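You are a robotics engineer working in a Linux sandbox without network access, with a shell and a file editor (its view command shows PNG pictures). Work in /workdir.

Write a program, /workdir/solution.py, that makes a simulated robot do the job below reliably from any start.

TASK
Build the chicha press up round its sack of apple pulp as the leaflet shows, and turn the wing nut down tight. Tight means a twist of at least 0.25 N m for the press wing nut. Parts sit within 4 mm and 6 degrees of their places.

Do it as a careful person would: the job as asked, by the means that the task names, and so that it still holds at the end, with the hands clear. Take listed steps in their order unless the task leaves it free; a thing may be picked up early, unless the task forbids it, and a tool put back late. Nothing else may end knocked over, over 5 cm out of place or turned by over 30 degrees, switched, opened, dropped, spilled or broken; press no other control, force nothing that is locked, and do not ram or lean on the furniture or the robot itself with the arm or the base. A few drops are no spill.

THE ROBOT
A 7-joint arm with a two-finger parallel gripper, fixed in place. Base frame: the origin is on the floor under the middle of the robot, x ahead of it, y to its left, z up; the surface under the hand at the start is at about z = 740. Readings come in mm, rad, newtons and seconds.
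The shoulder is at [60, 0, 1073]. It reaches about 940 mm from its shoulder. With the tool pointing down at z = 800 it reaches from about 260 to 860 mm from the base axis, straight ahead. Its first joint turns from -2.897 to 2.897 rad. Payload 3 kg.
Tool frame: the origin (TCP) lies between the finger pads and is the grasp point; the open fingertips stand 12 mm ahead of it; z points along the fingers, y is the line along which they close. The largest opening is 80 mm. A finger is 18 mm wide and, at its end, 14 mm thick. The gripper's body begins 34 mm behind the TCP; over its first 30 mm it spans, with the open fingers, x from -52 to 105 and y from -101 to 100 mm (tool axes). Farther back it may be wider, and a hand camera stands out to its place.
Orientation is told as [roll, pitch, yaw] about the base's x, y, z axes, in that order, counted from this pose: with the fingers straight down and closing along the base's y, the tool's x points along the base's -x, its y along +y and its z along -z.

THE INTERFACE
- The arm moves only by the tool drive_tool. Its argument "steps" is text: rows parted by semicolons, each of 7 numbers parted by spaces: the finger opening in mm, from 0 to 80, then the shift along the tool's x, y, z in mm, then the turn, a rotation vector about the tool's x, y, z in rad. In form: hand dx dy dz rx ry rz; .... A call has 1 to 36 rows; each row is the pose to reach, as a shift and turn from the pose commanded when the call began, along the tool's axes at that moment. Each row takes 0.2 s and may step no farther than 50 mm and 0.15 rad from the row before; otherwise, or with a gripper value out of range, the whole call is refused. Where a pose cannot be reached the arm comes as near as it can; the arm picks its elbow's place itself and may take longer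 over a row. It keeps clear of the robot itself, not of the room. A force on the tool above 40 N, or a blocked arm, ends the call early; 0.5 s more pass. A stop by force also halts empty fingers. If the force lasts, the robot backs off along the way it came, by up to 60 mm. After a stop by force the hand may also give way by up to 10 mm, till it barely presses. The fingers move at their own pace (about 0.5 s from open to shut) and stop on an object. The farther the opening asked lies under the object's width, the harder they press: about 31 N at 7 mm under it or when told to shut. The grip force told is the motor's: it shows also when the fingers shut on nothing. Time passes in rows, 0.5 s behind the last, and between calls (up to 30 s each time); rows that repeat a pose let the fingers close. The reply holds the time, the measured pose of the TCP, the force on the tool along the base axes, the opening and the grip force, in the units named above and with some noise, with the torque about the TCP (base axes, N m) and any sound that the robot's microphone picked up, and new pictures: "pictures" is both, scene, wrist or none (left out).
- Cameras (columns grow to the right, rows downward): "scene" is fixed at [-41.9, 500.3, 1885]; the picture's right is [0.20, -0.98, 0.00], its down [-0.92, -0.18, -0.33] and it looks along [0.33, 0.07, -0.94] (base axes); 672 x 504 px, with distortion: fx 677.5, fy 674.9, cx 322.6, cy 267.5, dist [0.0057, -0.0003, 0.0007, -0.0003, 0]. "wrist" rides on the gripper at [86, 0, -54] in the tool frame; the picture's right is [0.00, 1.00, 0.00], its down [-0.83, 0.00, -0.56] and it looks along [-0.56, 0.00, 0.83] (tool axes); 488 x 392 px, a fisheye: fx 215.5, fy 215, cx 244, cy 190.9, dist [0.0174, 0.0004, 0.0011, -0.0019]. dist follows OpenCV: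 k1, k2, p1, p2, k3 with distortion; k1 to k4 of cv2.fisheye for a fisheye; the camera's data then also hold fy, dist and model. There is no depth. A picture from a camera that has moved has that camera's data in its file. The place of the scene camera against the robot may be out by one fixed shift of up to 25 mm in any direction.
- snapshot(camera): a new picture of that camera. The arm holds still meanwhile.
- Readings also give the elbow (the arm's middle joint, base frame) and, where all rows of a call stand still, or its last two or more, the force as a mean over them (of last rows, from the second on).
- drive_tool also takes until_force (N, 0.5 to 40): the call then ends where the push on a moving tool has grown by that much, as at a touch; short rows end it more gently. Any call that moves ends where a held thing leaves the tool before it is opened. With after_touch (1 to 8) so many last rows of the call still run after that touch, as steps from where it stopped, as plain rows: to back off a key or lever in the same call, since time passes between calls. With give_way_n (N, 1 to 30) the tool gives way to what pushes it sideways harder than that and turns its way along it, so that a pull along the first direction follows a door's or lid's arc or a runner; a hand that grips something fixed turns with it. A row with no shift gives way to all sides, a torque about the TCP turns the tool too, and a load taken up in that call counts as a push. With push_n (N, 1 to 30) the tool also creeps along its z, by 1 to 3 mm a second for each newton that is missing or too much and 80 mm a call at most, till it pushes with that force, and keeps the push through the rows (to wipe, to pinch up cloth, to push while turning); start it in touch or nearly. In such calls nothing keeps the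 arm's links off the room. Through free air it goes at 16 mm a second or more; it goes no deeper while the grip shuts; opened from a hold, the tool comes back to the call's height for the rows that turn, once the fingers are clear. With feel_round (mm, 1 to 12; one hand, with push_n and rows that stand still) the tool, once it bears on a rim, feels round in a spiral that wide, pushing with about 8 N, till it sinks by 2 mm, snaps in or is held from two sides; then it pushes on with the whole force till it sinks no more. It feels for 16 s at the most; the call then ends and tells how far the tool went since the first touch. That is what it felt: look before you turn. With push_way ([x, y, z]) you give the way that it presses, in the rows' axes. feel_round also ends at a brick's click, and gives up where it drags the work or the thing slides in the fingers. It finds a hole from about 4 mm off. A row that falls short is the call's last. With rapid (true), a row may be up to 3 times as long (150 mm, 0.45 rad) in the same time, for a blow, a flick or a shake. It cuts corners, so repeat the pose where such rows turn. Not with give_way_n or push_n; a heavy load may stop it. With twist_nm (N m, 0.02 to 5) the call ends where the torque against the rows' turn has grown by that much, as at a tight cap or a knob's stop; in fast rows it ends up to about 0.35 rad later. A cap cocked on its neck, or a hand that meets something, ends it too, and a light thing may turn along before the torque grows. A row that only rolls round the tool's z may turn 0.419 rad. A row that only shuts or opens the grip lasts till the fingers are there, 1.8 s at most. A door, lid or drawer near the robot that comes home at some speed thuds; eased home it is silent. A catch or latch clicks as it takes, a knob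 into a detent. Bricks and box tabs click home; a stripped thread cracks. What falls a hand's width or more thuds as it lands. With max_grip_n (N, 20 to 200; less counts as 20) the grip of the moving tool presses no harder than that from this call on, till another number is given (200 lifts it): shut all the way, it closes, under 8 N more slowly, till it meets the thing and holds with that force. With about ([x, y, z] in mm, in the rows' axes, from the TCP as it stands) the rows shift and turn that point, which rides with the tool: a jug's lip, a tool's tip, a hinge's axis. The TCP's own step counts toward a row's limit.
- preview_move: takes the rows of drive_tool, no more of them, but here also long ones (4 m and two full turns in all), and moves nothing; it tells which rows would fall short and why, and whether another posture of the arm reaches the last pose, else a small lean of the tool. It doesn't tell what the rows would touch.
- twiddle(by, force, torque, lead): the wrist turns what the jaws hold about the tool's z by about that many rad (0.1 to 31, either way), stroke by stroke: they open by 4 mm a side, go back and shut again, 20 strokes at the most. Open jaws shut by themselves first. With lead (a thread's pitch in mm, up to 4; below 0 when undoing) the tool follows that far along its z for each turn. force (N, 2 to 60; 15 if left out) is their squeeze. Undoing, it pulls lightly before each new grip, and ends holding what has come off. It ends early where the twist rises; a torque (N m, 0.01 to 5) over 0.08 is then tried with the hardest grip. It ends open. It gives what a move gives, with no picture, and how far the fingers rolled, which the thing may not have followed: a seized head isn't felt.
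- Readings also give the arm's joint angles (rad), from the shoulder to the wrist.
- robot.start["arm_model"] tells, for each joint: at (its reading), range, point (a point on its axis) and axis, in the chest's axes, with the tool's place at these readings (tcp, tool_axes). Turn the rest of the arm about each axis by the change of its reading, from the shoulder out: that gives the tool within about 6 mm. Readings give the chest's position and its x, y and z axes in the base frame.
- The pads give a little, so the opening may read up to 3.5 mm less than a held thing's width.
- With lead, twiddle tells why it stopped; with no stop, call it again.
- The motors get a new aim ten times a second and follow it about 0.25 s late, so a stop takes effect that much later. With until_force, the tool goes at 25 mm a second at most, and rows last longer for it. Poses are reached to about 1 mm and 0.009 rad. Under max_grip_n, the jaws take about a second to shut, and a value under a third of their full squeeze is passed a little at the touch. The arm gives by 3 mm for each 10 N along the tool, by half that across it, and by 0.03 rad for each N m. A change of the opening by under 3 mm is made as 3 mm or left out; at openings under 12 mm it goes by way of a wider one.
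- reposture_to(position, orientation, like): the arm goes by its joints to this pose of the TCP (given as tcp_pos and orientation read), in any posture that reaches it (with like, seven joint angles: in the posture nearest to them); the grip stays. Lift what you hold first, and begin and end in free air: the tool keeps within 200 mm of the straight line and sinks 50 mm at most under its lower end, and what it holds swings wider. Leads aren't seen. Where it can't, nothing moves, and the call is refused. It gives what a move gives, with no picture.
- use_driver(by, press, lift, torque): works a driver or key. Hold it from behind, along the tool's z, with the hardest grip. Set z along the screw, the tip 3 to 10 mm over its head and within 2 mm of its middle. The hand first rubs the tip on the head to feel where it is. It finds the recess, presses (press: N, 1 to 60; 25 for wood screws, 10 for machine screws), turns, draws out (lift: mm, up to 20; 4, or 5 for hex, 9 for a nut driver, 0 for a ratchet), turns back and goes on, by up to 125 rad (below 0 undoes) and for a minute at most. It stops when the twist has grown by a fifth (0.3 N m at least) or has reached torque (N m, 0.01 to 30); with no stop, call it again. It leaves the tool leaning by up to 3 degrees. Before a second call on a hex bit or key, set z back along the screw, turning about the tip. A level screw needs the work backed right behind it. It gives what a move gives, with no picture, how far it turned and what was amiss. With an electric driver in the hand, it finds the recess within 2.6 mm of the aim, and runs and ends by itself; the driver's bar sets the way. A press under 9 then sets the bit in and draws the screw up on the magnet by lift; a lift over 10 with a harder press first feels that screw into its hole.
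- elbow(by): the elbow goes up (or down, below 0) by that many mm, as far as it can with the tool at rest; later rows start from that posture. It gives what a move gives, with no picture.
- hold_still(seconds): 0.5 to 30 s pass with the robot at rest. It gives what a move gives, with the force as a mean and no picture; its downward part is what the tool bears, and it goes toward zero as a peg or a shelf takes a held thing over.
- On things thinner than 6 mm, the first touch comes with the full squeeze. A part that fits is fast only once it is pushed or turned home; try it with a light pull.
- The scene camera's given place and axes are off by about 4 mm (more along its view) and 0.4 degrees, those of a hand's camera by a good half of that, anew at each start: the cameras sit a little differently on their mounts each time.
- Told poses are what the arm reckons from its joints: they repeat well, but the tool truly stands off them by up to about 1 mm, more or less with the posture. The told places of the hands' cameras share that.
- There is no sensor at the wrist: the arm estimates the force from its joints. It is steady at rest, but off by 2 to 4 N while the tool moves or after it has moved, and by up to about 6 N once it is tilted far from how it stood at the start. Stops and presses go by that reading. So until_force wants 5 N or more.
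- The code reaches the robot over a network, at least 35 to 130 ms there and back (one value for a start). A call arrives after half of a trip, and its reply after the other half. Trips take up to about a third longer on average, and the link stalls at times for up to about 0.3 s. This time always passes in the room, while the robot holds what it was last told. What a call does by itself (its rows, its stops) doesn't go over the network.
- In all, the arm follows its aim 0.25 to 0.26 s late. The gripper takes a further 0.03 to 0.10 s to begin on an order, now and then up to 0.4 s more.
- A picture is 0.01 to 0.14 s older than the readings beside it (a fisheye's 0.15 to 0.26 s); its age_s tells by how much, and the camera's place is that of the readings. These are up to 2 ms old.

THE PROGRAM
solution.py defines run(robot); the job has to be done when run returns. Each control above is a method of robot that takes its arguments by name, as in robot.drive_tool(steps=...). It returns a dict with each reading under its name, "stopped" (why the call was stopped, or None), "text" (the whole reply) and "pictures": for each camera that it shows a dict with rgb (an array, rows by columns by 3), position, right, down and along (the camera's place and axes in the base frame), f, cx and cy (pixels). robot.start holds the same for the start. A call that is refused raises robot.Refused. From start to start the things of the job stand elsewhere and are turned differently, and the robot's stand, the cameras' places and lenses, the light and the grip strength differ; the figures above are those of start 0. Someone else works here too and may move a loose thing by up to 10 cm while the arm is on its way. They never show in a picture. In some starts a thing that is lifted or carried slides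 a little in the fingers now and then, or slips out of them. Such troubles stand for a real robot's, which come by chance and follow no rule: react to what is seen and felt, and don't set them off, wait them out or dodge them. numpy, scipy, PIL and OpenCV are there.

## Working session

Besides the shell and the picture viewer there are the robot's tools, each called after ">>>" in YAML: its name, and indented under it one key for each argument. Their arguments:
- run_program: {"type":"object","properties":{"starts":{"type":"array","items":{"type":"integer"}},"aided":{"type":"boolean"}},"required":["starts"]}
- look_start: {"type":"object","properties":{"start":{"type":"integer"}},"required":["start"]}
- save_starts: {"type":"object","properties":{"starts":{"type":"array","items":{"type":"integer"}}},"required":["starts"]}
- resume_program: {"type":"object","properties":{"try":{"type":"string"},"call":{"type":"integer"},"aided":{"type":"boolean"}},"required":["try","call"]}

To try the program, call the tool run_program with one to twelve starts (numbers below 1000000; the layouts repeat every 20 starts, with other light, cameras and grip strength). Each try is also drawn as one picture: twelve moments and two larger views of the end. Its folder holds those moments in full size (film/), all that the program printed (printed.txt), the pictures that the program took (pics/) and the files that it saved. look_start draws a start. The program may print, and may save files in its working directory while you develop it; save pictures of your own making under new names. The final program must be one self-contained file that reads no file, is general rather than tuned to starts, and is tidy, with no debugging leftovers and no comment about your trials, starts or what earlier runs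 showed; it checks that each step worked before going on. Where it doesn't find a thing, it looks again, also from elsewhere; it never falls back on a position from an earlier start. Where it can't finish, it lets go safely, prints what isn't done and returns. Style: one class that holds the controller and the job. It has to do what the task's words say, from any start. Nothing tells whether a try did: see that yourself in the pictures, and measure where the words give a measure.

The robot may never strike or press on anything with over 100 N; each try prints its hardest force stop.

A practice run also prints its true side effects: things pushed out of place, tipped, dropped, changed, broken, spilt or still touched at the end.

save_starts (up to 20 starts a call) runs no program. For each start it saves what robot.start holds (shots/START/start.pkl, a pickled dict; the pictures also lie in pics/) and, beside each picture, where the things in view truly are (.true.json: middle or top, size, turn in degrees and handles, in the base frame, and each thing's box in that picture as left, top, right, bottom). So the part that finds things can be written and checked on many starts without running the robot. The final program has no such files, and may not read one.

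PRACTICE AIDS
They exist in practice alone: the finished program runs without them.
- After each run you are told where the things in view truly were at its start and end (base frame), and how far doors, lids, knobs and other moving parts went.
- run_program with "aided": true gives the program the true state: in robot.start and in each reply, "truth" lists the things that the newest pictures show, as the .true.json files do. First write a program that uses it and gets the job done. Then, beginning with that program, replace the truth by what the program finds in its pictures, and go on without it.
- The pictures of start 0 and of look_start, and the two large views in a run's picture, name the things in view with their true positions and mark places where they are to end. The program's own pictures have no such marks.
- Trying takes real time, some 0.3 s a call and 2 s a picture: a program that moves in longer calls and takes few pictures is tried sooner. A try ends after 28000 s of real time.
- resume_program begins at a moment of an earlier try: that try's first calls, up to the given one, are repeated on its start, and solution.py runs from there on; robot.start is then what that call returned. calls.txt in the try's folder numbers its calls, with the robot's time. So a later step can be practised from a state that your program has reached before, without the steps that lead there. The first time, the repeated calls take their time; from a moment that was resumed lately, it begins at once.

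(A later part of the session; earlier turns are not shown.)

```bash
cd /workdir; cat src/30_search.py src/45_survey.py
```

```text
    # ------------------------------------------------------------------ finding things

    def spot_press(self, views, cells):
        """The likeliest of these places for the red pan with its sack, and how well it fits."""
        cells = cells[self.colour_share(views, cells + SACK_TOP * Z, WOOD) > 0.3]
        if not len(cells):
            return 0.0, None
        ring = turn(np.outer(np.arange(16) * np.pi / 8, Z)) @ X
        pan, sack, beyond = (self.colour_share(views, cells[:, None] + radius * ring + height * Z, colour).mean(1)
                             for radius, height, colour in ((92, 62, RED), (36, SACK_TOP, WOOD), (118, 68, RED)))
        scores = (pan - beyond) * sack
        return scores.max(), cells[scores > scores.max() - 0.03].mean(0)

    def find_press(self, views, guess):
        score, origin = self.spot_press(views, self.grid(guess, 200, 6) + TABLE * Z)
        if score < 0.25:
            return None
        views = self.nearest_views(views, origin + SACK_TOP * Z, 8)
        press = self.thing('press', (np.eye(3), origin))
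        spins = turn(np.outer(np.radians(np.arange(0, 360, 1.5)), Z))
        feet = np.array([turn(a * Z) @ (r, y, h) for a, h in zip(np.radians([60, 180, 300, 0]), (6, 6, 6, 48))
                         for r in (112, 120) for y in (-8, 8)])
        for reaches in ((6, 4, 3), (3, 2, 1.5)):
            self.fit(press, views, FLAT * [1, 1, 0, 0, 0, 0], reaches)
            scores = self.rate_poses('press', spins, np.tile(press.pose[1], (len(spins), 1)), views, 600)
            scores += 0.3 * self.colour_share(views, feet @ spins.transpose(0, 2, 1) + press.pose[1], RED).mean(1)
            press.pose = spins[scores.argmax()], press.pose[1]
        self.fit(press, views, FLAT, (2, 1.5))
        return press if self.match(press, views).edges > 0.3 else None

    def loose_colour(self, views, colour, centre, radius, heights, step=5):
        """Points above the table that show a colour which no known thing accounts for."""
        cells = self.grid(centre, radius, step) + TABLE * Z
        found = []
        for height in heights:
            points = cells + height * Z
            points = points[self.colour_share(views, points, colour, fresh=True) > 0.65]
            if colour == BROWN:
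                points = points[self.colour_share(views, points + (110 - height) * Z, BROWN) < 0.6]
            found.append(points)
        return np.vstack(found)

    def colour_rating(self, kind, axes, origins, views):
        skin = self.shapes[kind].skin[:12]
        points = (skin[:, :3] - 2.5 * skin[:, 3:]) @ axes.transpose(0, 2, 1) + origins[:, None]
        return self.colour_share(views, points, self.shapes[kind].colour).mean(1)

    def resting_poses(self, kind, rest, views, centre, radius):
        """Many poses in which a thing might rest on the table in this way."""
        form = self.shapes[kind]
        heights = form.cloud @ rest[2]
        spins = turn(np.outer(np.arange(0, form.period if rest[2, 2] > 0.5 else 2 * np.pi, 9 / form.span), Z)) @ rest
        if form.colour is None:
            spins = turn(np.outer(np.radians(np.arange(-15, 16, 2.5)), Z)) @ self.press.pose[0]
            cells = self.grid(centre, radius, 9) + TABLE * Z
            cells = cells[(cells - self.press.pose[1]) @ self.press.pose[0][:, 0] < -100]
        elif form.colour == NEUTRAL:
            cells = self.grid(centre, radius, 4 + form.span // 60) + TABLE * Z
        else:
            cells = self.loose_colour(views, form.colour, centre, radius, [form.middle @ rest[2] - heights.min()])
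        origins = (cells[:, None] - spins @ form.middle).reshape(-1, 3)
        origins[:, 2] = TABLE - heights.min()
        return np.tile(spins, (len(cells), 1, 1)), origins

    def strewn_poses(self, kind, views, centre, radius):
        """Many poses of any turn about the places that show a thing's colour."""
        form = self.shapes[kind]
        cells = self.loose_colour(views, form.colour, centre, radius, np.arange(6, 100, 9))
        if not len(cells):
            return np.zeros((0, 3, 3)), cells
        axes = Rotation.from_quat(self.random.normal(size=(60000, 4))).as_matrix()
        anchors = form.skin[self.random.integers(len(form.skin), size=len(axes))]
        origins = self.random.choice(cells, len(axes)) - np.einsum('nij,nj->ni', axes, anchors[:, :3] - 4 * anchors[:, 3:])
        above = (axes[:, 2] @ form.skin[:60, :3].T).min(1) + origins[:, 2] > TABLE - 4
        return axes[above], origins[above]

    def improve(self, kind, axes, origins, views, slack, count):
        """Breeds the best of many poses; gives the best distinct ones."""
        form = self.shapes[kind]
        coloured = form.colour not in (None, NEUTRAL)

        def rate(samples):
            scores = self.rate_poses(kind, axes, origins, views, samples)
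            return scores + 0.5 * self.colour_rating(kind, axes, origins, views) if coloured else scores

        def distinct(scores, number):
            marks = np.hstack([origins + axes @ form.middle, abs(axes[:, :, form.long_axis]) * 0.6 * form.span])
            chosen, scores = [], scores.copy()
            while len(chosen) < number and np.isfinite(scores.max()):
                chosen.append(scores.argmax())
                scores[np.linalg.norm(marks - marks[chosen[-1]], axis=1) < 12] = -np.inf
            return chosen

        first = self.colour_rating(kind, axes, origins, views) if coloured else rate(14)
        best = np.argsort(-first)[:2500]
        axes, origins = axes[best], origins[best]
        scores = rate(36)
        mask = (slack > 0) * np.repeat([1, 1.5 / form.span], 3)
        for spread, number in zip((4, 3, 2.5, 2, 1.5) if slack.all() else (2.5, 1.5), (50, 35, 25, 20, 15)):
            best = distinct(scores, number // (1 + (not slack.all())) + 2 * count)
            noise = self.random.normal(size=(len(best), 24, 6)) * mask * spread
            noise[:, 0] = 0
            roll = axes[best][:, None, :, form.long_axis] * self.random.normal(size=(len(best), 24, 1)) * 0.1 * spread
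            noise[:, 1:, 3:] += roll[:, 1:] * (slack.all())
            axes = turn(noise[..., 3:].reshape(-1, 3)) @ np.repeat(axes[best], 24, 0)
            origins = (origins[best][:, None] + noise[..., :3]).reshape(-1, 3)
            scores = rate(60)
        return [(axes[k], origins[k]) for k in distinct(scores, 2 * count + 3)]

    def overlaps(self, thing):
        """Whether a thing would lie inside another or in the table."""
        points = thing.shape.skin[:200, :3] @ thing.pose[0].T + thing.pose[1]
        inside = points[:, 2] < TABLE - 4
        for other in self.things:
            if other is not thing and np.linalg.norm(other.pose[1] - thing.pose[1]) < other.shape.size + thing.shape.size:
                local = (points - other.pose[1]) @ other.pose[0]
                inside |= np.min([gap_to(s, local) for s in other.shape.solids], 0) < (1 if other.kind == thing.kind else -2)
        return inside.mean() > 0.12

    def shows_through(self, thing, views):
        """How plainly the edges of known things show where this one, if it were real, would hide them."""
        total = weight = 0.0
        for view, other in itertools.product(views, self.things):
            points, pixels, normals, weights = self.visible_edges(view, other)
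            total += (weights * self.hidden(view, points, [thing])) @ self.edge_match(view, pixels, normals)
            weight += weights @ self.hidden(view, points, [thing])
        return total / (weight + 8)

    def rating(self, thing, views):
        """How sure it is that a thing is where it is thought to be: above 0.4 where it is."""
        match = self.match(thing, views)
        return match.edges * (min(1, match.colour / 0.7) if thing.shape.colour is not None else 1)

    def search(self, kind, count, views, centre, radius, rest):
        """Adds up to so many things of a kind that rest in this way, or lie anyhow where rest is None."""
        slack = FREE if rest is None else FLAT
        self.shade(views)
        axes, origins = (self.strewn_poses(kind, views, centre, radius) if rest is None else
                         self.resting_poses(kind, rest, views, centre, radius))
        rated = []
        for pose in self.improve(kind, axes, origins, views, slack, count) if len(axes) else ():
            thing = self.thing(kind, pose)
            near = self.nearest_views(views, self.middle(thing), 6)
            if near and not self.overlaps(thing):
                self.fit(thing, near, slack, (3, 2, 1.5))
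                if self.rating(thing, near) > 0.25:
                    self.refit(thing, near)
                    rated.append((self.rating(thing, near), len(rated), thing, near))
        for rating, _, thing, near in sorted(rated, reverse=True):
            if count > 0 and rating > SURE and not self.overlaps(thing) and self.shows_through(thing, near) < rating - 0.12:
                thing.score = rating
                self.things.append(thing)
                count -= 1

    def refit(self, thing, views):
        """Fits a thing with all its freedoms; one that rests flat on the table is kept flat."""
        if thing.kind in ('leaflet', 'rack'):
            return self.fit(thing, views, FLAT, (3, 2, 1.5))
        starts, tries = [thing.pose], []
        if thing.kind == 'stave':
            starts.append(shifted(thing.pose, 11 * Z))
        if thing.shape.mirror:
            starts.append(compose(thing.pose, (turn(np.pi * Y), 2 * thing.shape.mirror * Z)))
        for pose in starts:
            thing.pose = pose
            self.fit(thing, views, FREE, (3, 2, 1.5))
            self.lay_down(thing, views)
            doubt = 0.04 * self.overturned(thing) + 0.2 * self.overlaps(thing)
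            tries.append((self.rating(thing, views) - doubt, -len(tries), thing.pose))
        thing.pose = max(tries)[2]

    def lay_down(self, thing, views):
        """Sets a thing flat on the table where it nearly is so."""
        axes, origin = thing.pose
        up = np.round(axes[2]) * (abs(axes[2]) > np.cos(0.08))
        bottom = (thing.shape.cloud @ up).min()
        if up.any() and abs(self.middle(thing)[2] - thing.shape.middle @ up + bottom - TABLE) < 4.5:
            thing.pose = turn(np.cross(axes @ up, Z)) @ axes, np.r_[origin[:2], TABLE - bottom]
            self.fit(thing, views, FLAT, (2, 1.5))

    @staticmethod
    def middle(thing):
        return thing.pose[0] @ thing.shape.middle + thing.pose[1]

    def missing(self, kind):
        return max(0, STOCK[kind] - sum(t.kind == kind for t in self.things))

    def search_all(self, views, centre, radius, thorough=True):
        """Looks for whatever is missing: upright first, then in other rests, then lying anyhow."""
        for stage in range(3 if thorough else 1):
            for kind in STOCK:
                rests = [self.shapes[kind].rests[:1], self.shapes[kind].rests[1:],
                         [None] * 3 * (self.shapes[kind].colour not in (None, NEUTRAL))][stage]
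                for rest in rests:
                    if self.missing(kind):
                        self.search(kind, self.missing(kind), views, centre, radius, rest)


    # ------------------------------------------------------------------ looking round

    def vantage(self, point, spin, height=LOOKOUT):
        """A tool pose with a point in the camera's view, at this height above the table or as near it as there is room."""
        facing, cloud = turn((heading(point - self.shoulder) + spin) * Z), self.cloud()
        for level in TABLE + np.r_[np.arange(height, LOOKOUT, 25), LOOKOUT]:
            ahead = self.lens[1][0] - 0.45 * (level - self.lens[1][2] - point[2])
            pose = facing @ DOWN, np.r_[point[:2], level] + ahead * facing[:, 0]
            pose = self.within_reach(self.to_polar(pose, -spin), 300, 670)
            if min(self.room(pose, 80, cloud)) > 20:
                break
        return pose

    def visit(self, poses):
        views = []
        for pose in poses:
            self.travel(pose, 80)
            views.append(self.look())
        return views

    def circle(self, point, count, height=LOOKOUT):
        """Views of a point from all sides."""
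        spins = np.linspace(-1.7, 3.2, count)
        return self.visit([self.vantage(point, spin, height) for spin in (spins if self.joints[6] > -0.8 else spins[::-1])])

    def locate_press(self):
        """Finds the press, calibrates the hand camera on it, and gives the views that this took."""
        pictures = self.robot.start['pictures']
        views = [self.make_view(pictures['wrist'], self.tool), self.make_view(pictures['scene'])]
        self.balance_white(views[:1], self.tool[1])
        cells = self.grid(self.shoulder, 900, 10) + TABLE * Z
        hints = sorted((self.spot_press([view], cells) for view in views), key=lambda hint: -hint[0])
        ring = [np.r_[self.shoulder[:2], TABLE] + turn(azimuth * Z) @ X * 500 for azimuth in (0, 0.7, 1.4, -0.7, -1.4)]
        for point in [point for score, point in hints if score > 0] + ring:
            views = self.visit([self.vantage(point, 0)])
            self.balance_white(views, point)
            score, point = self.spot_press(views, self.grid(point, 400, 8) + TABLE * Z)
            if score > 0.25:
                views += self.circle(point + 80 * Z, 6)
                self.balance_white(views, point)
                self.press = self.find_press(views, point)
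                if self.press:
                    self.things.append(self.press)
                    self.calibrate([self.press], views, (6, 5, 4, 3, 3, 2, 2, 1.5))
                    return views
        raise Trouble('the press was not found')

    def scan_table(self, views=(), twist=0.5):
        """Goes over the table on both sides of the press and takes stock of what lies there."""
        axes, centre = self.press.pose
        spots = [(-120, 230), (-120, 430), (130, 430), (150, 230), (190, 0), (150, -230), (130, -430), (-120, -430), (-120, -230)]
        views = [*views, *self.visit([self.vantage(centre + axes @ (x, y, 30), twist * (-1) ** k)
                                      for k, (x, y) in enumerate(spots)])]
        self.review(views)
        self.search_all(views, centre, 600)
        for thing in [t for t in self.loose_parts() if t.score < 0.6 or not self.lies_flat(t) or self.overturned(t)]:
            if thing.doubtful and self.knows(thing):
                self.inspect(self.middle(thing))
        for point in self.unexplained(views):
            if any(self.missing(kind) for kind in self.grasps):
                self.inspect(point)
        self.seen_on_table += [self.middle(t)[:2] for t in self.things if t.kind != 'leaflet']

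    def inspect(self, point, radius=130):
        """Takes a close look at a place, and settles what lies there."""
        views = self.circle(point, 4, 150)
        for thing in self.loose_parts():
            if np.linalg.norm((self.middle(thing) - point)[:2]) < 65:
                self.refit(thing, views)
                thing.score, thing.doubtful = self.rating(thing, views), False
                if thing.score < 0.5:
                    self.forget(thing)
        self.review(views)
        known = len(self.things)
        self.search_all(views, point, radius)
        for thing in self.things[known:]:
            thing.doubtful = np.linalg.norm((self.middle(thing) - point)[:2]) > 65

    def unexplained(self, views):
        """The middles of the largest patches that have the colour of a missing part."""
        self.shade(views)
        colours = {self.shapes[kind].colour for kind in self.grasps if self.missing(kind)} - {NEUTRAL}
        points = np.vstack([np.zeros((0, 3))] + [self.loose_colour(views, colour, self.press.pose[1], 600, (8, 20, 40), 8)
                                                 for colour in colours])
        points = points[self.from_edge(points) > -30]
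        patches = []
        while len(points) and len(patches) < 4:
            members = max(cKDTree(points).query_ball_point(points, 45), key=len)
            if len(members) < 8:
                break
            patches.append(points[members].mean(0))
            points = points[np.linalg.norm(points - patches[-1], axis=1) > 90]
        return patches

    def from_edge(self, points):
        """How far points lie inside the work area."""
        return (WORK_AREA - abs((points - self.press.pose[1]) @ self.press.pose[0])[..., :2]).min(-1)

    def review(self, views):
        """Forgets the loose parts that these views show to be gone; gives where they were."""
        gone = []
        for thing in self.loose_parts():
            near = [v for v in self.nearest_views(views, self.middle(thing), 4)
                    if np.linalg.norm(v.position - self.middle(thing)) < 450]
            if near and self.is_gone(thing, near):
                gone.append(self.middle(thing))
                self.forget(thing)
        return gone

    def is_gone(self, thing, views):
        if self.match(thing, views).amount < 0.15 * len(thing.shape.edges) or self.rating(thing, views) > 0.25:
            return False
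        trial = self.thing(thing.kind, thing.pose)
        self.things, things = [t for t in self.things if t is not thing], self.things
        self.fit(trial, views, FLAT / 4, (3, 2))
        gone, self.things = self.rating(trial, views) < 0.25, things
        return gone

    def knows(self, thing):
        return any(t is thing for t in self.things)

    def forget(self, thing):
        self.things = [t for t in self.things if t is not thing]

    def loose_parts(self, kind=None):
        return [t for t in self.things if t.kind in ([kind] if kind else self.grasps)
                and not t.place and not (self.held and t is self.held.part)]

    @staticmethod
    def overturned(thing):
        return bool(thing.shape.mirror) and thing.pose[0][2, 2] < 0

    def lies_flat(self, thing):
        heights = thing.shape.cloud @ thing.pose[0][2] + thing.pose[1][2]
        return abs(thing.pose[0][2]).max() > 0.9999 and abs(heights.min() - TABLE) < 0.5
```

```bash
cd /workdir; cat src/40_plan.py
```

```text
    # ------------------------------------------------------------------ planning

    def lay_out(self):
        """Where the parts go, in the leaflet's order."""
        def place(kind, angle, at, outward, way, leeway, drops=(0,)):
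            facing = self.press.pose[0] @ turn(angle * Z)
            return Place(kind, [(facing, self.press.pose[1] + facing @ at)], way, leeway, facing @ outward, drops)
        halves = -np.pi / 2, np.pi / 2
        wings = heading(self.press.pose[1] - self.shoulder) - heading(self.press.pose[0][:, 0]) + 1.2
        return [
            *(place('stave', k * np.pi / 5 + np.pi / 2, (0, -POCKET_RADIUS, POCKET_FLOOR + STAVE_LENGTH / 2), -Y,
                    [(4, 125), (0, 28)], 18, (0, *np.arange(7, 16, 1.2))) for k in (-2, -3, -4, 5, 4, -1, 0, 1, 2, 3)),
            place('hoop', 0, (0, 0, HOOP_SEAT), X, [(0, 25)], 11, (1, 3, 6, 8)),
            *(place('plate', a, (0, 0, SACK_TOP), Y, [(8, 60), (1, 52)], 6) for a in halves),
            *(place('block', a, (21, 0, NOTCH_FLOOR + 22.5), X, [(6, 20), (0, 15)], 3.5) for a in halves),
            place('washer', 0, (0, 0, WASHER_TOP - 6), X, [(0, SPINDLE_TOP - WASHER_TOP + 19)], 20),
            place('nut', wings, (0, 0, THREAD_START), X, [(0, 19)], 4)]

    def reach_table(self, kind, options, poses, levelling=0.0):
        """The tool poses of these grasps on a part in these poses, with a first cost for each.

        With levelling, the hand is held more level by that angle, and the part turns as the fingers shut.
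        """
        symmetry = self.grasps[kind][1]
        part_axes = np.concatenate([axes @ symmetry for axes, _ in poses])
        part_origins = np.repeat([origin for _, origin in poses], len(symmetry), 0)
        axes = part_axes @ np.array([g.pose[0] for g in options])[:, None]
        points = np.einsum('sij,gj->gsi', part_axes, [g.pose[1] for g in options]) + part_origins
        if levelling:
            slopes = np.clip(np.arcsin(0.999 * axes[..., 2, 1:2]), -levelling, levelling)
            axes = turn((slopes * unit(np.cross(Z, axes[..., 1]))).reshape(-1, 3)).reshape(axes.shape) @ axes
        tilt = np.arccos(np.clip(-axes[..., 2, 2], -1, 1))
        usable = (tilt < 1.15) & (abs(axes[..., 2, 1]) < 0.8)
        lowest = points[..., 2] + TIP * axes[..., 2, 2] - 9 * abs(axes[..., 2, 0]) - TABLE
        body = (axes[usable][:, 2] @ corners(hand_solids(0)[6:]).T).min(1) + points[usable][:, 2] + 2 - TABLE
        lowest[usable] = np.minimum(lowest[usable], body)
        usable &= lowest > -15
        costs = np.full(tilt.shape, np.inf)
        costs[usable] = 4 * tilt[usable] ** 2 + np.max([self.posture(axes[usable], points[usable] + rise * Z).strain
                                                        for rise in (0, 80)], 0)
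        return Record(axes=axes, points=points, costs=costs, lowest=lowest, options=options,
                      part_axes=part_axes, part_origins=part_origins)

    @staticmethod
    def above(pose, rise):
        """A tool pose raised, at first along the steepest way that open fingers come off a part."""
        closing = pose[0][:, 1]
        return shifted(pose, min(rise, 28) * unit(Z - closing[2] * closing) + max(rise - 28, 0) * Z)

    def tightness(self, pose, opening, cloud, ease=0.0):
        """The cost of the gaps that the hand keeps at a pose and on its way up from there."""
        cloud = cloud[((cloud - pose[1]) ** 2 @ (1, 1, 1) < 420 ** 2) & (cloud[:, 2] > pose[1][2] - 100)]
        least = np.inf
        for rises in ((0,), (12, 28, 50, 80)):
            swept = np.vstack([cloud + pose[1] - self.above(pose, rise)[1] for rise in rises])
            least = np.minimum(least, self.room(pose, opening, swept))
            if least[0] < 0.75 - ease or least[1] < 2 - ease:
                return np.inf
        fingers, hand = least
        return 0.4 * max(0, 4 - fingers) + 3 * max(0, 0.75 - fingers) + 0.3 * (max(0, 9 - hand) + max(0, 5.5 - hand))

    def blindness(self, tool, part, pose):
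        """The share of a part, in this pose, that other things hide from the hand camera."""
        points = part.shape.skin[:16, :3] @ pose[0].T + pose[1]
        camera = Record(position=compose(tool, self.lens)[1])
        return self.hidden(camera, points, [t for t in self.things if t is not part]).mean()

    def wariness(self, tool):
        """The cost of a tool pose near those at which something went wrong."""
        return 4 * sum(np.linalg.norm(at - tool[1]) < 40 and (axes * tool[0]).sum() > 2.97 for axes, at in self.mishaps)

    def best_stance(self, part, table, index, cloud, spreads, drops, limit, ease=0.0):
        """The cheapest way to have the hand at one grasp of a part: tool pose, part pose, opening and drop."""
        best, width = Record(cost=np.inf), table.options[index].width
        for k in np.argsort(table.costs[index]):
            tool, pose = (table.axes[index, k], table.points[index, k]), (table.part_axes[k], table.part_origins[k])
            if table.costs[index, k] >= min(best.cost, limit):
                break
            if table.lowest[index, k] + max(drops) < 1.5 - ease:
                continue
            least = table.costs[index, k] + self.wariness(tool)
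            least += 8 * self.blindness(shifted(tool, 25 * Z), part, shifted(pose, 25 * Z)) ** 2
            for rank, opening in enumerate(np.minimum(np.add(width, spreads), 80)):
                for drop in drops[::-1]:
                    cost = least + 0.8 * rank + 0.02 * drop ** 2
                    if cost < min(best.cost, limit):
                        cost += self.tightness(shifted(tool, drop * Z), opening, cloud, ease)
                    if cost < min(best.cost, limit):
                        best = Record(cost=cost, tool=tool, part=pose, opening=opening, drop=drop)
                    if cost == np.inf:
                        break
        return best

    def plans(self, part, places, levelling=0.0):
        """The cheapest way to take a part to each of these places in turn, where there is one."""
        grips = self.grasps[part.kind][0]
        pick, others = self.reach_table(part.kind, grips, [part.pose], levelling), self.cloud([part])
        everything = np.vstack([others, self.points_on(part) - Z])
        costs, starts = np.array([g.cost for g in grips]) + pick.costs.min(1), {}
        for place in places:
            indices, best, limit = np.flatnonzero(costs < place.limit), None, place.limit
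            if not len(indices):
                continue
            put = self.reach_table(part.kind, [grips[k] for k in indices], place.poses)
            for bound, row, k in sorted(zip(costs[indices] + put.costs.min(1), itertools.count(), indices)):
                if bound >= limit:
                    break
                if k not in starts:
                    starts[k] = self.best_stance(part, pick, k, everything, (26, 18) if levelling else (13, 7), (0,), 2 * AWKWARD)
                    costs[k] = grips[k].cost + starts[k].cost
                end = self.best_stance(part, put, row, others, place.spreads, place.drops, limit - costs[k])
                if costs[k] + end.cost < limit:
                    limit = costs[k] + end.cost
                    best = Record(part=part, place=place, grasp=grips[k], start=starts[k], end=end, cost=limit)
            if best:
                yield best

    def stance_with_held(self, place):
        """How to have the held part at a place, as it now sits in the fingers; None where that can't be done."""
        part, grasp = self.held.part, Record(pose=inverse(self.held.pose), width=self.held.width)
        table = self.reach_table(part.kind, [grasp], place.poses)
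        end = self.best_stance(part, table, 0, self.cloud(), place.spreads, place.drops, 2 * AWKWARD, 1.5)
        return end if np.isfinite(end.cost) else None

    def points_on(self, thing):
        return thing.shape.cloud @ thing.pose[0].T + thing.pose[1]

    def from_press(self, points):
        return np.linalg.norm((points - self.press.pose[1])[..., :2], axis=-1)

    def lying_on(self, part):
        """The loose parts that lie on this one or over it."""
        found = []
        for other in self.loose_parts():
            if other is not part and np.linalg.norm(other.pose[1] - part.pose[1]) < 200:
                local = (self.points_on(other)[:, None] - np.outer(np.arange(8, 60, 6), Z) - part.pose[1]) @ part.pose[0]
                if min(gap_to(s, local).min() for s in part.shape.solids) < -1.4 and self.middle(other)[2] > self.middle(part)[2]:
                    found.append(other)
        return found

    def comfort(self, points, cloud):
        """How good points on the table are for taking a part there: clear of tall things and in easy reach."""
        tall = cKDTree(cloud[cloud[:, 2] > TABLE + 60, :2]).query(points[..., :2])[0]
        radius = np.linalg.norm(points[..., :2] - self.shoulder[:2], axis=-1)
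        return 0.5 * np.minimum(tall, 190) - 0.4 * np.maximum(abs(radius - 525) - 60, 0)

    def open_spots(self, part):
        """A few points on the table, among those seen to bear things, where a part can be taken with ease."""
        hull = cv2.convexHull(np.array(self.seen_on_table, np.float32))
        cells = self.grid(self.press.pose[1], 600, 20)
        cells = cells[[cv2.pointPolygonTest(hull, (x, y), True) > 10 for x, y, _ in cells]]
        cloud = self.cloud([part])
        room = cKDTree(cloud[:, :2]).query(cells[:, :2])[0] - part.shape.span
        merit = (2 * np.minimum(room, 40) + self.comfort(cells, cloud)
                 - 0.03 * np.linalg.norm(cells[:, :2] - part.pose[1][:2], axis=1))
        spots = []
        while len(spots) < 3 and np.isfinite(merit).any():
            spots.append(cells[merit.argmax()])
            merit[(np.linalg.norm(cells - spots[-1], axis=1) < 110) | (room < 10)] = -np.inf
        return spots

    @staticmethod
    def on_table(part, spot, turns):
        """Poses of a part, turned in these ways, that touch the table with its middle over a spot."""
        return [(axes, np.r_[(spot - axes @ part.shape.middle)[:2], TABLE - (part.shape.cloud @ axes[2]).min()]) for axes in turns]

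    def stands(self, part):
        """Whether a part is the right way up."""
        return (part.pose[0] @ self.grasps[part.kind][1])[:, 2, 2].max() > 0.95

    def parkings(self, part, place, rests=None):
        """Ways to set a part down in the open, those first from which it is easiest to bring to its place."""
        now = abs(part.pose[0][2]).argmax()
        rests = sorted(rests or part.shape.rests, key=lambda rest: (rest[2, 2] < 0.5, abs(rest[2]).argmax() == now))
        for rest, spot in itertools.product(rests, self.open_spots(part)):
            spin = heading(spot - self.shoulder)
            if rest[2, 2] > 0.5:
                spin += heading(place.poses[0][0][:, 0]) - heading(place.poses[0][1] - self.shoulder)
            else:
                spin -= heading(rest[:, part.shape.long_axis])
            for spins in ([spin], spin + np.arange(1, 12) * np.pi / 6):
                poses = self.on_table(part, spot, turn(np.outer(spins, Z)) @ rest)
                yield Place(part.kind, poses, [(0, 15)], 4, limit=2 * AWKWARD)

    def tippings(self, part, tilts=(20, 40, 55, 70, 90, 120, 150, 180)):
        """Ways to set a part down tilted, so that it tips over by itself; the most upright ones come first."""
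        spins, spots = turn(np.outer(np.arange(8) * np.pi / 4, Z)), self.open_spots(part)[:2]
        ways = [X] if part.kind in ('hoop', 'washer') else [X, Y, -X, -Y]
        for tilt, spot in itertools.product(np.radians(tilts), spots):
            poses = self.on_table(part, spot, np.concatenate([spins @ turn(tilt * way) for way in ways]))
            yield Place(part.kind, poses, [(0, 25)], 20, spreads=(45, 25, 10), limit=2.5 * AWKWARD, tilted=True)

    def helps(self, part, pose, place):
        """Whether a part in this pose would be out of the way, fit to go to its place, or at least to be stood up."""
        if part.kind != place.kind:
            return True
        before, part.pose = part.pose, pose
        stands = () if self.stands(part) else self.parkings(part, place, part.shape.rests[:1])
        found = any(self.plans(part, itertools.chain([place], stands)))
        part.pose = before
        return found

    def moves(self, parts, place):
        """Plans that bring one of these parts to a place, then those that bring one to where it is easier to take."""
        for part in parts:
            if part.kind == place.kind:
                yield from self.plans(part, [place])
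        for levelling, part in itertools.product((0, 0.35), parts):
            for plan in self.plans(part, self.parkings(part, place), levelling):
                if self.helps(part, plan.end.part, place):
                    yield plan
        for tilts in ((20, 40, 55, 70), (90, 120, 150, 180)):
            for part, levelling in itertools.product(parts, (0, 0.35)):
                yield from self.plans(part, self.tippings(part, tilts), levelling)

    def pushes(self, part):
        """For each direction in which a part can slide, the shift that frees it most; the best come first."""
        others, centre, found = self.cloud([part]), self.middle(part), []
        least = min(6, self.clearance(part.shape, part.pose, others) - 1.5)
        for direction in turn(np.outer(np.arange(24) * np.pi / 12, Z)) @ X:
            shifts = np.array(list(itertools.takewhile(
                lambda shift: self.clearance(part.shape, shifted(part.pose, shift), others) > least
                and self.from_edge(centre + shift) > min(60, self.from_edge(centre)),
                np.outer(np.arange(10, 111, 10), direction))))[3:]
            if len(shifts):
                gains = 2 * self.comfort(centre + shifts, others) + 0.25 * shifts @ direction
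                gains += 15 * abs(direction @ part.pose[0][:, part.shape.long_axis]) ** 8
                found.append((-gains.max(), len(found), shifts[gains.argmax()]))
        return [shift for _, _, shift in sorted(found)]

    def shove_for(self, part, shift):
        """Where the shut fingers start and end to push a part so far; None where there is no room for them."""
        others, body, centre, direction = self.cloud([part]), self.points_on(part), self.middle(part), unit(shift)
        bottom, backs, best = body[:, 2].min(), np.outer(np.arange(0, 130, 5), direction), Record(cost=9)
        leans = [0 * X] + [tilt * turn(k * np.pi / 4 * Z) @ X for tilt in (0.4, 0.6, 0.8) for k in range(8)]
        for lean, quarter, high in itertools.product(leans, range(4), (0, 1)):
            axes = turn(lean) @ turn((heading(direction) + quarter * np.pi / 2) * Z) @ DOWN
            tip = centre[2] if high else bottom + np.clip(0.3 * (centre[2] - bottom), 3, 10)
            point = np.r_[centre[:2], tip + 9 * abs(axes[2, 0]) + 14.5 * abs(axes[2, 1])] - TIP * axes[:, 2]
            cost = lean @ lean + 3 * high + self.posture(axes, point + shift - backs[10]).strain
            if cost >= best.cost:
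                continue
            local = (body[::3] + backs[:, None] - point) @ axes
            gaps = np.min([gap_to(s, local).min(1) for s in hand_solids(0)[:7]], 0)
            start = axes, point - backs[np.flatnonzero(np.r_[True, gaps[1:-1] < 7])[-1] + 1]
            end = shifted(start, shift + 8 * direction)
            cost += self.wariness(start) + max(self.posture(*start).strain, self.posture(*self.above(start, 80)).strain)
            if cost < best.cost:
                cost += self.tightness(start, 0, np.vstack([others, body]), -2)
            if cost < best.cost:
                cost += self.tightness(end, 0, others, -2)
            if cost < best.cost and min(min(self.room((axes, p), 0, others)) for p in between(start[1], end[1], 20)) > 3:
                best = Record(cost=cost, part=part, start=start, end=end, shift=shift)
        return best if best.cost < 9 else None

    def plan_shove(self, part, place):
        """The push that frees a part, or else the one that gives it most room; or None."""
        shoves = list(itertools.islice(filter(None, (self.shove_for(part, shift) for shift in self.pushes(part))), 6))
        helpful = (shove for shove in shoves if self.helps(part, shifted(part.pose, shove.shift), place))
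        return next(itertools.chain(helpful, shoves), None)
```

```bash
cd /workdir; cat src/50_job.py
```

```text
    # ------------------------------------------------------------------ handling parts

    def track(self, part, views):
        """Refits a part that is about to be taken."""
        before = part.pose
        self.fit(part, views, FLAT if self.lies_flat(part) else FREE / 2, (5, 3, 2, 1.5))
        if self.rating(part, views[-1:]) < 0.3 or np.linalg.norm(part.pose[1] - before[1]) > 6:
            self.forget(part)
            raise Trouble(f'the {part.kind} is not where it was')

    def pick(self, plan):
        part, grip, views = plan.part, compose(inverse(plan.start.part), plan.start.tool), []
        part.pose = plan.start.part
        self.travel(self.above(plan.start.tool, 80), plan.start.opening)
        for rise in (28, 0):
            views.append(self.look())
            self.track(part, views)
            goal = self.above(compose(part.pose, grip), rise)
            touched = self.drive([goal, goal], 5, until_force=7)
            if touched and (rise or np.linalg.norm(self.tool[1] - goal[1]) > 2.5):
                raise Trouble(f'the fingers met something on their way to the {part.kind}')
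        if not touched:
            self.settle(goal)
        self.grip(part, inverse(plan.grasp.pose), plan.grasp.width)
        self.carry([self.above(goal, 28), self.above(goal, 50)], 14)
        self.check_hold()

    def grip(self, part, pose, width):
        """Shuts the fingers on a part that has this pose in the tool's frame."""
        before = self.asked
        self.set_opening(0)
        if not -5 < self.opening - width < 2:
            self.set_opening(before)
            raise Trouble(f'the fingers did not close on the {part.kind}')
        self.held = Record(part=part, pose=pose, width=width)

    def let_go(self, opening, rise=50):
        self.held = None
        self.set_opening(opening)
        self.drive([self.above(self.tool, 28), self.above(self.tool, rise)], 14)

    def carry(self, poses, pace, **limits):
        if self.drive(poses, pace, **limits):
            raise Trouble(f'the {self.held.part.kind} did not get through ({self.reply["stopped"]})')

    def still_holds(self):
        return self.opening > self.held.width - 6

    def check_hold(self):
        """Finds how the held part sits in the fingers."""
        if not self.still_holds():
            raise Trouble(f'the {self.held.part.kind} slipped out of the fingers')
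        part, views = self.held.part, [self.look()]
        starts, tries = [part.pose, part.pose, *self.swung_poses(part, views)], []
        for k, pose in enumerate(starts):
            part.pose = pose
            self.fit(part, views, IN_HAND, (14, 10, 7, 5, 3, 2, 1.5) if k == 1 else (4, 3, 2, 1.5), self.tool)
            tries.append((self.match(part, views).edges - 0.03 * min(k, 2), -k, part.pose))
        edges, _, part.pose = max(tries)
        if edges < 0.4:
            self.hunt(part, views, IN_HAND * (2, 1, 2, 1, 3, 1), self.tool)
        self.held.pose = compose(inverse(self.tool), part.pose)

    def swung_poses(self, part, views):
        """The likeliest poses of a held part that has slid down and swung round between the pads."""
        (_, closing, along), pads = self.tool[0].T, self.tool[1] + 6 * self.tool[0][:, 2]
        down = unit(closing[2] * closing - Z + 0.01 * along)
        poses = [compose((turn(angle * closing), pads), shifted(part.pose, slide * down - pads))
                 for angle in np.linspace(-1.3, 1.3, 53) for slide in (0, 3, 6, 9)]
        scores = self.rate_poses(part.kind, *map(np.array, zip(*poses)), views, 150)
        return [poses[k] for k in np.argsort(-scores)[:4]]

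    def tool_for(self, place, end, offset, rise, aside=0):
        """The tool's pose that has the held part so far out from its place, and so far above it."""
        return compose(shifted(end.part, offset * np.array(place.outward) + rise * Z + aside), inverse(self.held.pose))

    def insert(self, place, end):
        """Brings the held part down into a place, feeling round for the way in where it sticks."""
        part = self.held.part
        self.travel(self.tool_for(place, end, *place.way[0]))
        self.check_hold()
        if len(place.way) > 1:
            self.carry([self.tool_for(place, end, *step) for step in place.way + place.way[-1:]], 5, until_force=8)
            self.check_hold()
        offset, start = place.way[-1]
        for aside in [0, *(turn(k * 2.4 * Z) @ place.outward * (1.2 + 0.25 * k) for k in range(8))]:
            self.settle(self.tool_for(place, end, offset, start, aside))
            self.drive([self.tool_for(place, end, offset, end.drop or -4, aside)] * 2, 2.5, until_force=7)
            rise = part.pose[1][2] - end.part[1][2]
            if rise < place.leeway:
                return
            start = rise + 3
            self.carry([shifted(self.tool, 3 * Z)], 5)
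            self.check_hold()
        raise Trouble(f'the {part.kind} sticks {rise:.0f} mm above its place')

    def put(self, place):
        """Puts the held part in a place; tells whether its hold allowed that."""
        end = self.stance_with_held(place)
        if end is None:
            return False
        part = self.held.part
        self.insert(place, end)
        if place is self.places[-1]:
            self.turn_nut()
        else:
            part.pose = end.part
        self.let_go(end.opening)
        if place.tilted:
            self.find_again(part)
        return True

    def find_again(self, part, shift=0):
        """Takes the hand off a part that has been set moving, and sees how it has come to rest."""
        self.back_off()
        self.forget(part)
        self.inspect(self.middle(part) + shift, 150)

    def set_aside(self, place):
        """Sets the held part down in the open."""
        part = self.held.part
        if not any(map(self.put, itertools.chain(self.parkings(part, place), self.tippings(part)))):
            raise Trouble(f'there is no way to set the {part.kind} down')

    def shove(self, plan):
        """Pushes a part that the fingers can't get round out into the open."""
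        self.travel(self.above(plan.start, 80), 0)
        self.track(plan.part, [self.look()])
        if self.drive([self.above(plan.start, 28), plan.start], 5, until_force=7):
            raise Trouble(f'the fingers met something beside the {plan.part.kind}')
        if self.drive([plan.end], 5, until_force=10):
            self.mishaps.append(plan.start)
        self.drive([shifted(self.tool, -6 * unit(plan.shift))], 5)
        self.find_again(plan.part, plan.shift)

    def back_off(self):
        self.drive([self.above(self.tool, 28), self.above(self.tool, np.clip(TABLE + LOOKOUT - self.tool[1][2], 28, 110))], 14)

    # ------------------------------------------------------------------ checking seats

    def seat_of(self, part, place):
        """The pose in which a part would sit in a place, turned most like it is now."""
        axes, origin = place.poses[0]
        options = axes @ self.grasps[part.kind][1]
        axes = options[(options * part.pose[0]).sum((1, 2)).argmax()]
        if part.kind in ('hoop', 'washer', 'nut'):
            axes = turn((heading(part.pose[0][:, 0]) - heading(axes[:, 0])) * Z) @ axes
        return axes, origin

    def misfit(self, part, place):
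        """How far a part is from its seat in a place, as a share of the 4 mm and 6 degrees that are allowed."""
        axes, origin = self.seat_of(part, place)
        return max(np.linalg.norm(self.middle(part) - axes @ part.shape.middle - origin) / 4,
                   np.linalg.norm(turn_vector(part.pose[0] @ axes.T)) / np.radians(6))

    def shows_well(self, part, views):
        return self.match(part, views).amount > 0.15 * len(part.shape.edges)

    def seems_seated(self, part, views, tolerance):
        seat = part.pose
        self.fit(part, views, FREE / 2, (5, 3, 2, 1.5))
        seated = self.match(part, views).edges > 0.33 and self.misfit(part, part.place) < tolerance
        part.pose = seat
        return seated

    def press_views(self):
        return self.circle(self.press.pose[1] + SACK_TOP * Z, 4, 255)

    def examine(self, part, place, views):
        """Settles by close views whether a part sits in a place, lies askew about it, or is not there at all."""
        self.forget(part)
        part.pose, part.place = self.seat_of(part, place), None
        part.score = self.hunt(part, views, FREE)
        if part.score > 0.33 and not self.overlaps(part) and self.shows_through(part, views) < part.score - 0.12:
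            self.things.append(part)
            if self.misfit(part, place) < 0.8:
                part.pose, part.place = self.seat_of(part, place), place

    def check_seats(self, newest):
        """Makes sure that the newest part, and those of its kind before it, sit where they were put."""
        views = [self.look()]
        doubted = [part for part in self.things if part.place and part.kind == newest.kind
                   and (part is newest or self.shows_well(part, views)) and not self.seems_seated(part, views, 0.65)]
        views = self.press_views() if doubted else views
        for part in doubted:
            self.examine(part, part.place, views)
        if not all(part.place for part in doubted):
            raise Trouble(f'a {newest.kind} does not sit in its place')

    def check_press(self):
        """Tells of the parts under the nut that can be seen to be out of their places."""
        views = self.press_views()
        for part in self.things:
            if part.place and part.kind != 'nut' and self.shows_well(part, views) and not self.seems_seated(part, views, 1):
                print(f'Not sure: a {part.kind} seems to have left its place.')

    # ------------------------------------------------------------------ the wing nut

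    def spin_round(self, angle, step, **limits):
        """Turns the tool clockwise round the spindle, so far in each row; tells whether it was stopped."""
        axes, arm = self.tool[0], (self.tool[1] - self.press.pose[1]) * (1, 1, 0)
        angles = np.linspace(0, angle, int(np.ceil(abs(angle) / step)) + 1)[1:37]
        return self.send([np.r_[(turn(-a * Z) @ arm - arm) @ axes, -a * axes[2]] for a in angles], **limits)

    def turn_nut(self):
        """Turns the held nut, with a light push, as far as the wrist goes; tells whether it met resistance."""
        return self.spin_round(max(self.roll_range[1] - 1.05 - self.joints[6], 0.5), 0.12, push_n=6, twist_nm=0.3)

    def find_wings(self, nut):
        """Finds how the nut is turned and how high it sits; tells by how much that turn is not the expected one."""
        views, expected = [self.look()], heading(nut.pose[0][:, 0])
        origin = np.r_[self.press.pose[1][:2], nut.pose[1][2]]
        spins = turn(np.outer(expected + np.linspace(-np.pi / 2, np.pi / 2, 81), Z))
        nut.pose = spins[self.rate_poses('nut', spins, np.tile(origin, (len(spins), 1)), views, 300).argmax()], origin
        self.fit(nut, views, np.array([0, 0, 2, 0, 0, 0.2]))
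        if self.match(nut, views).edges < 0.3:
            raise Trouble('the wing nut does not show on the spindle')
        return abs(wrap(heading(nut.pose[0][:, 0]) - expected))

    def straddle(self, nut, opening, lead):
        """Lowers the fingers on both sides of the hub, turned so far toward the wings, with the wrist wound back."""
        azimuth = heading(nut.pose[1] - self.shoulder)
        pose = turn((azimuth + (heading(nut.pose[0][:, 0]) - lead - azimuth) % np.pi) * Z) @ DOWN, nut.pose[1] + 18 * Z
        self.travel(shifted(pose, 30 * Z), opening)
        if self.drive([pose, pose], 6, until_force=7):
            raise Trouble('the fingers met the wings of the nut')
        self.settle(pose)

    def run_down(self, nut):
        """Gives the nut a stroke by its hub, which slips in the fingers before it can be overdone."""
        self.straddle(nut, 50, 0)
        self.grip(nut, compose(inverse(self.tool), nut.pose), 36)
        resisted = self.turn_nut()
        self.let_go(50, 36)
        return resisted

    def push_wings(self, nut):
        """Pushes the wings round with open fingers, in small steps; tells whether the nut took the full twist."""
        self.straddle(nut, 70, 0.95)
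        idle, twists = self.reply['wrist_torque'][2], [0.0, 0.0]
        while min(twists[-2:]) < TWIST and len(twists) < 40 and self.joints[6] < self.roll_range[1] - 0.5:
            self.spin_round(0.04, 0.02)
            twists.append(self.reply['wrist_torque'][2] - idle)
        self.spin_round(-0.15, 0.04)
        self.let_go(70, 36)
        return min(twists[-2:]) >= TWIST

    def tighten(self, nut):
        """Runs the nut down onto the washer and turns it tight."""
        resisted = False
        for _ in range(40):
            try:
                resisted = self.find_wings(nut) > 0.3 or resisted
                if not resisted or nut.pose[1][2] > TABLE + WASHER_TOP + 7:
                    resisted = self.run_down(nut)
                elif self.push_wings(nut):
                    return
                else:
                    resisted = False
            except Trouble as trouble:
                print(f'Trying again: {trouble}.')
                self.let_go(max(self.asked, 50))
                self.travel(self.vantage(nut.pose[1], self.random.uniform(-1, 2.5), 270))
        raise Trouble('the wing nut does not get tight')

    # ------------------------------------------------------------------ the job

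    def open_places(self):
        return [place for place in self.places if not any(thing.place is place for thing in self.things)]

    def candidates(self, place):
        """The parts to move next: those in the way on the press, else those of the place's kind."""
        def rank(part):
            return not self.stands(part), self.from_press(self.middle(part))
        if self.missing(place.kind):
            self.scan_table(twist=self.random.uniform(-1.5, 1.5))
        parts = sorted(self.loose_parts(place.kind), key=rank)
        strays = [part for part in self.loose_parts() if (self.from_press(self.points_on(part)) < 78).any()]
        return strays or [part for part in parts if not self.lying_on(part)] or [
            other for part in parts for other in self.lying_on(part)]

    def neighbours(self, parts):
        """The other loose parts near these, the nearest first."""
        def distance(other):
            return min(np.linalg.norm(self.middle(other) - self.middle(part)) for part in parts)
        return sorted((other for other in self.loose_parts() if 0 < distance(other) < 170), key=distance)

    def attempt(self, place):
        """Brings a part to a place, or at least to where it is easier to take."""
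        self.rest_arm()
        parts = self.candidates(place)
        if not parts:
            raise Trouble(f'no {place.kind} is to be found')
        plan = next(self.moves(parts, place), None)
        if plan is None:
            shove = next(filter(None, (self.plan_shove(part, place) for part in parts)), None)
            if shove:
                return self.shove(shove)
            plan = next(self.moves(self.neighbours(parts), place), None)
        if plan is None:
            raise Trouble(f'the {parts[0].kind} can be neither taken nor pushed free')
        self.pick(plan)
        if not self.put(plan.place):
            self.set_aside(place)
        elif plan.place is place:
            plan.part.place = place
            self.check_seats(plan.part)

    def recover(self, place):
        """After a mishap, gets the hand free and empty, and takes stock again."""
        point = np.r_[self.tool[1][:2], TABLE + 30]
        self.mishaps.append(self.tool)
        if self.held and not self.still_holds():
            self.forget(self.held.part)
            self.held = None
        self.back_off()
        if self.held:
            self.set_aside(place)
        if self.from_press(point) < 150:
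            self.examine(self.thing(place.kind, place.poses[0]), place, self.press_views())
        self.inspect(point, 220)

    def rest_arm(self):
        """Brings the elbow back up, high above the table, where it has drifted aside."""
        joints = self.posture(*self.tool).joints
        if abs((self.reply['elbow'] - self.shoulder) @ turn(joints[0] * Z) @ Y) < 60:
            return
        self.travel(self.vantage(self.tool[1], np.clip(self.to_polar(self.tool, self.joints[6])[5], -1.5, 3)))
        with contextlib.suppress(self.robot.Refused):
            self.note(self.robot.reposture_to(position=self.reply['tcp_pos'], orientation=self.reply['orientation'],
                                              like=self.posture(*self.tool).joints.tolist()))

    def assemble(self):
        """Fills the places in their order, whatever comes in between."""
        upset = False
        while self.open_places():
            place = self.open_places()[0]
            if place.tries == 20:
                raise Trouble(f'a {place.kind} could not be put in its place')
            place.limit = AWKWARD + (0 if place.kind == 'nut' else 2 * place.tries)
            place.tries += 1
            try:
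                (self.recover if upset else self.attempt)(place)
                upset = False
            except (Trouble, self.robot.Refused) as trouble:
                print(f'Trying again: {trouble}.')
                upset = True

    def withdraw(self):
        """Sets down what is still held, and takes the hand clear."""
        if self.held and self.still_holds():
            with contextlib.suppress(Trouble):
                self.back_off()
                self.set_aside(self.open_places()[0])
        if self.held:
            self.drive([shifted(self.tool, (TABLE - self.tool[1][2]) * Z)], 5, until_force=7)
            self.let_go(self.opening + 10)
        if self.tool[1][2] < TABLE + LOOKOUT - 5:
            self.back_off()

    def build(self):
        try:
            self.scan_table(self.locate_press())
            self.places = self.lay_out()
            self.assemble()
            self.tighten(next(thing for thing in self.things if thing.place is self.places[-1]))
        except (Trouble, self.robot.Refused) as trouble:
            left = ', '.join(place.kind for place in self.open_places()) if self.places else 'all'
            print(f'Giving up: {trouble}.\nNot done: the wing nut is not tight. Parts not in place: {left or "none"}.')
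        else:
            print('The press is built and its wing nut is tight.')
            with contextlib.suppress(Trouble):
                self.check_press()
        self.withdraw()


def run(robot):
    PressBuilder(robot).build()
```

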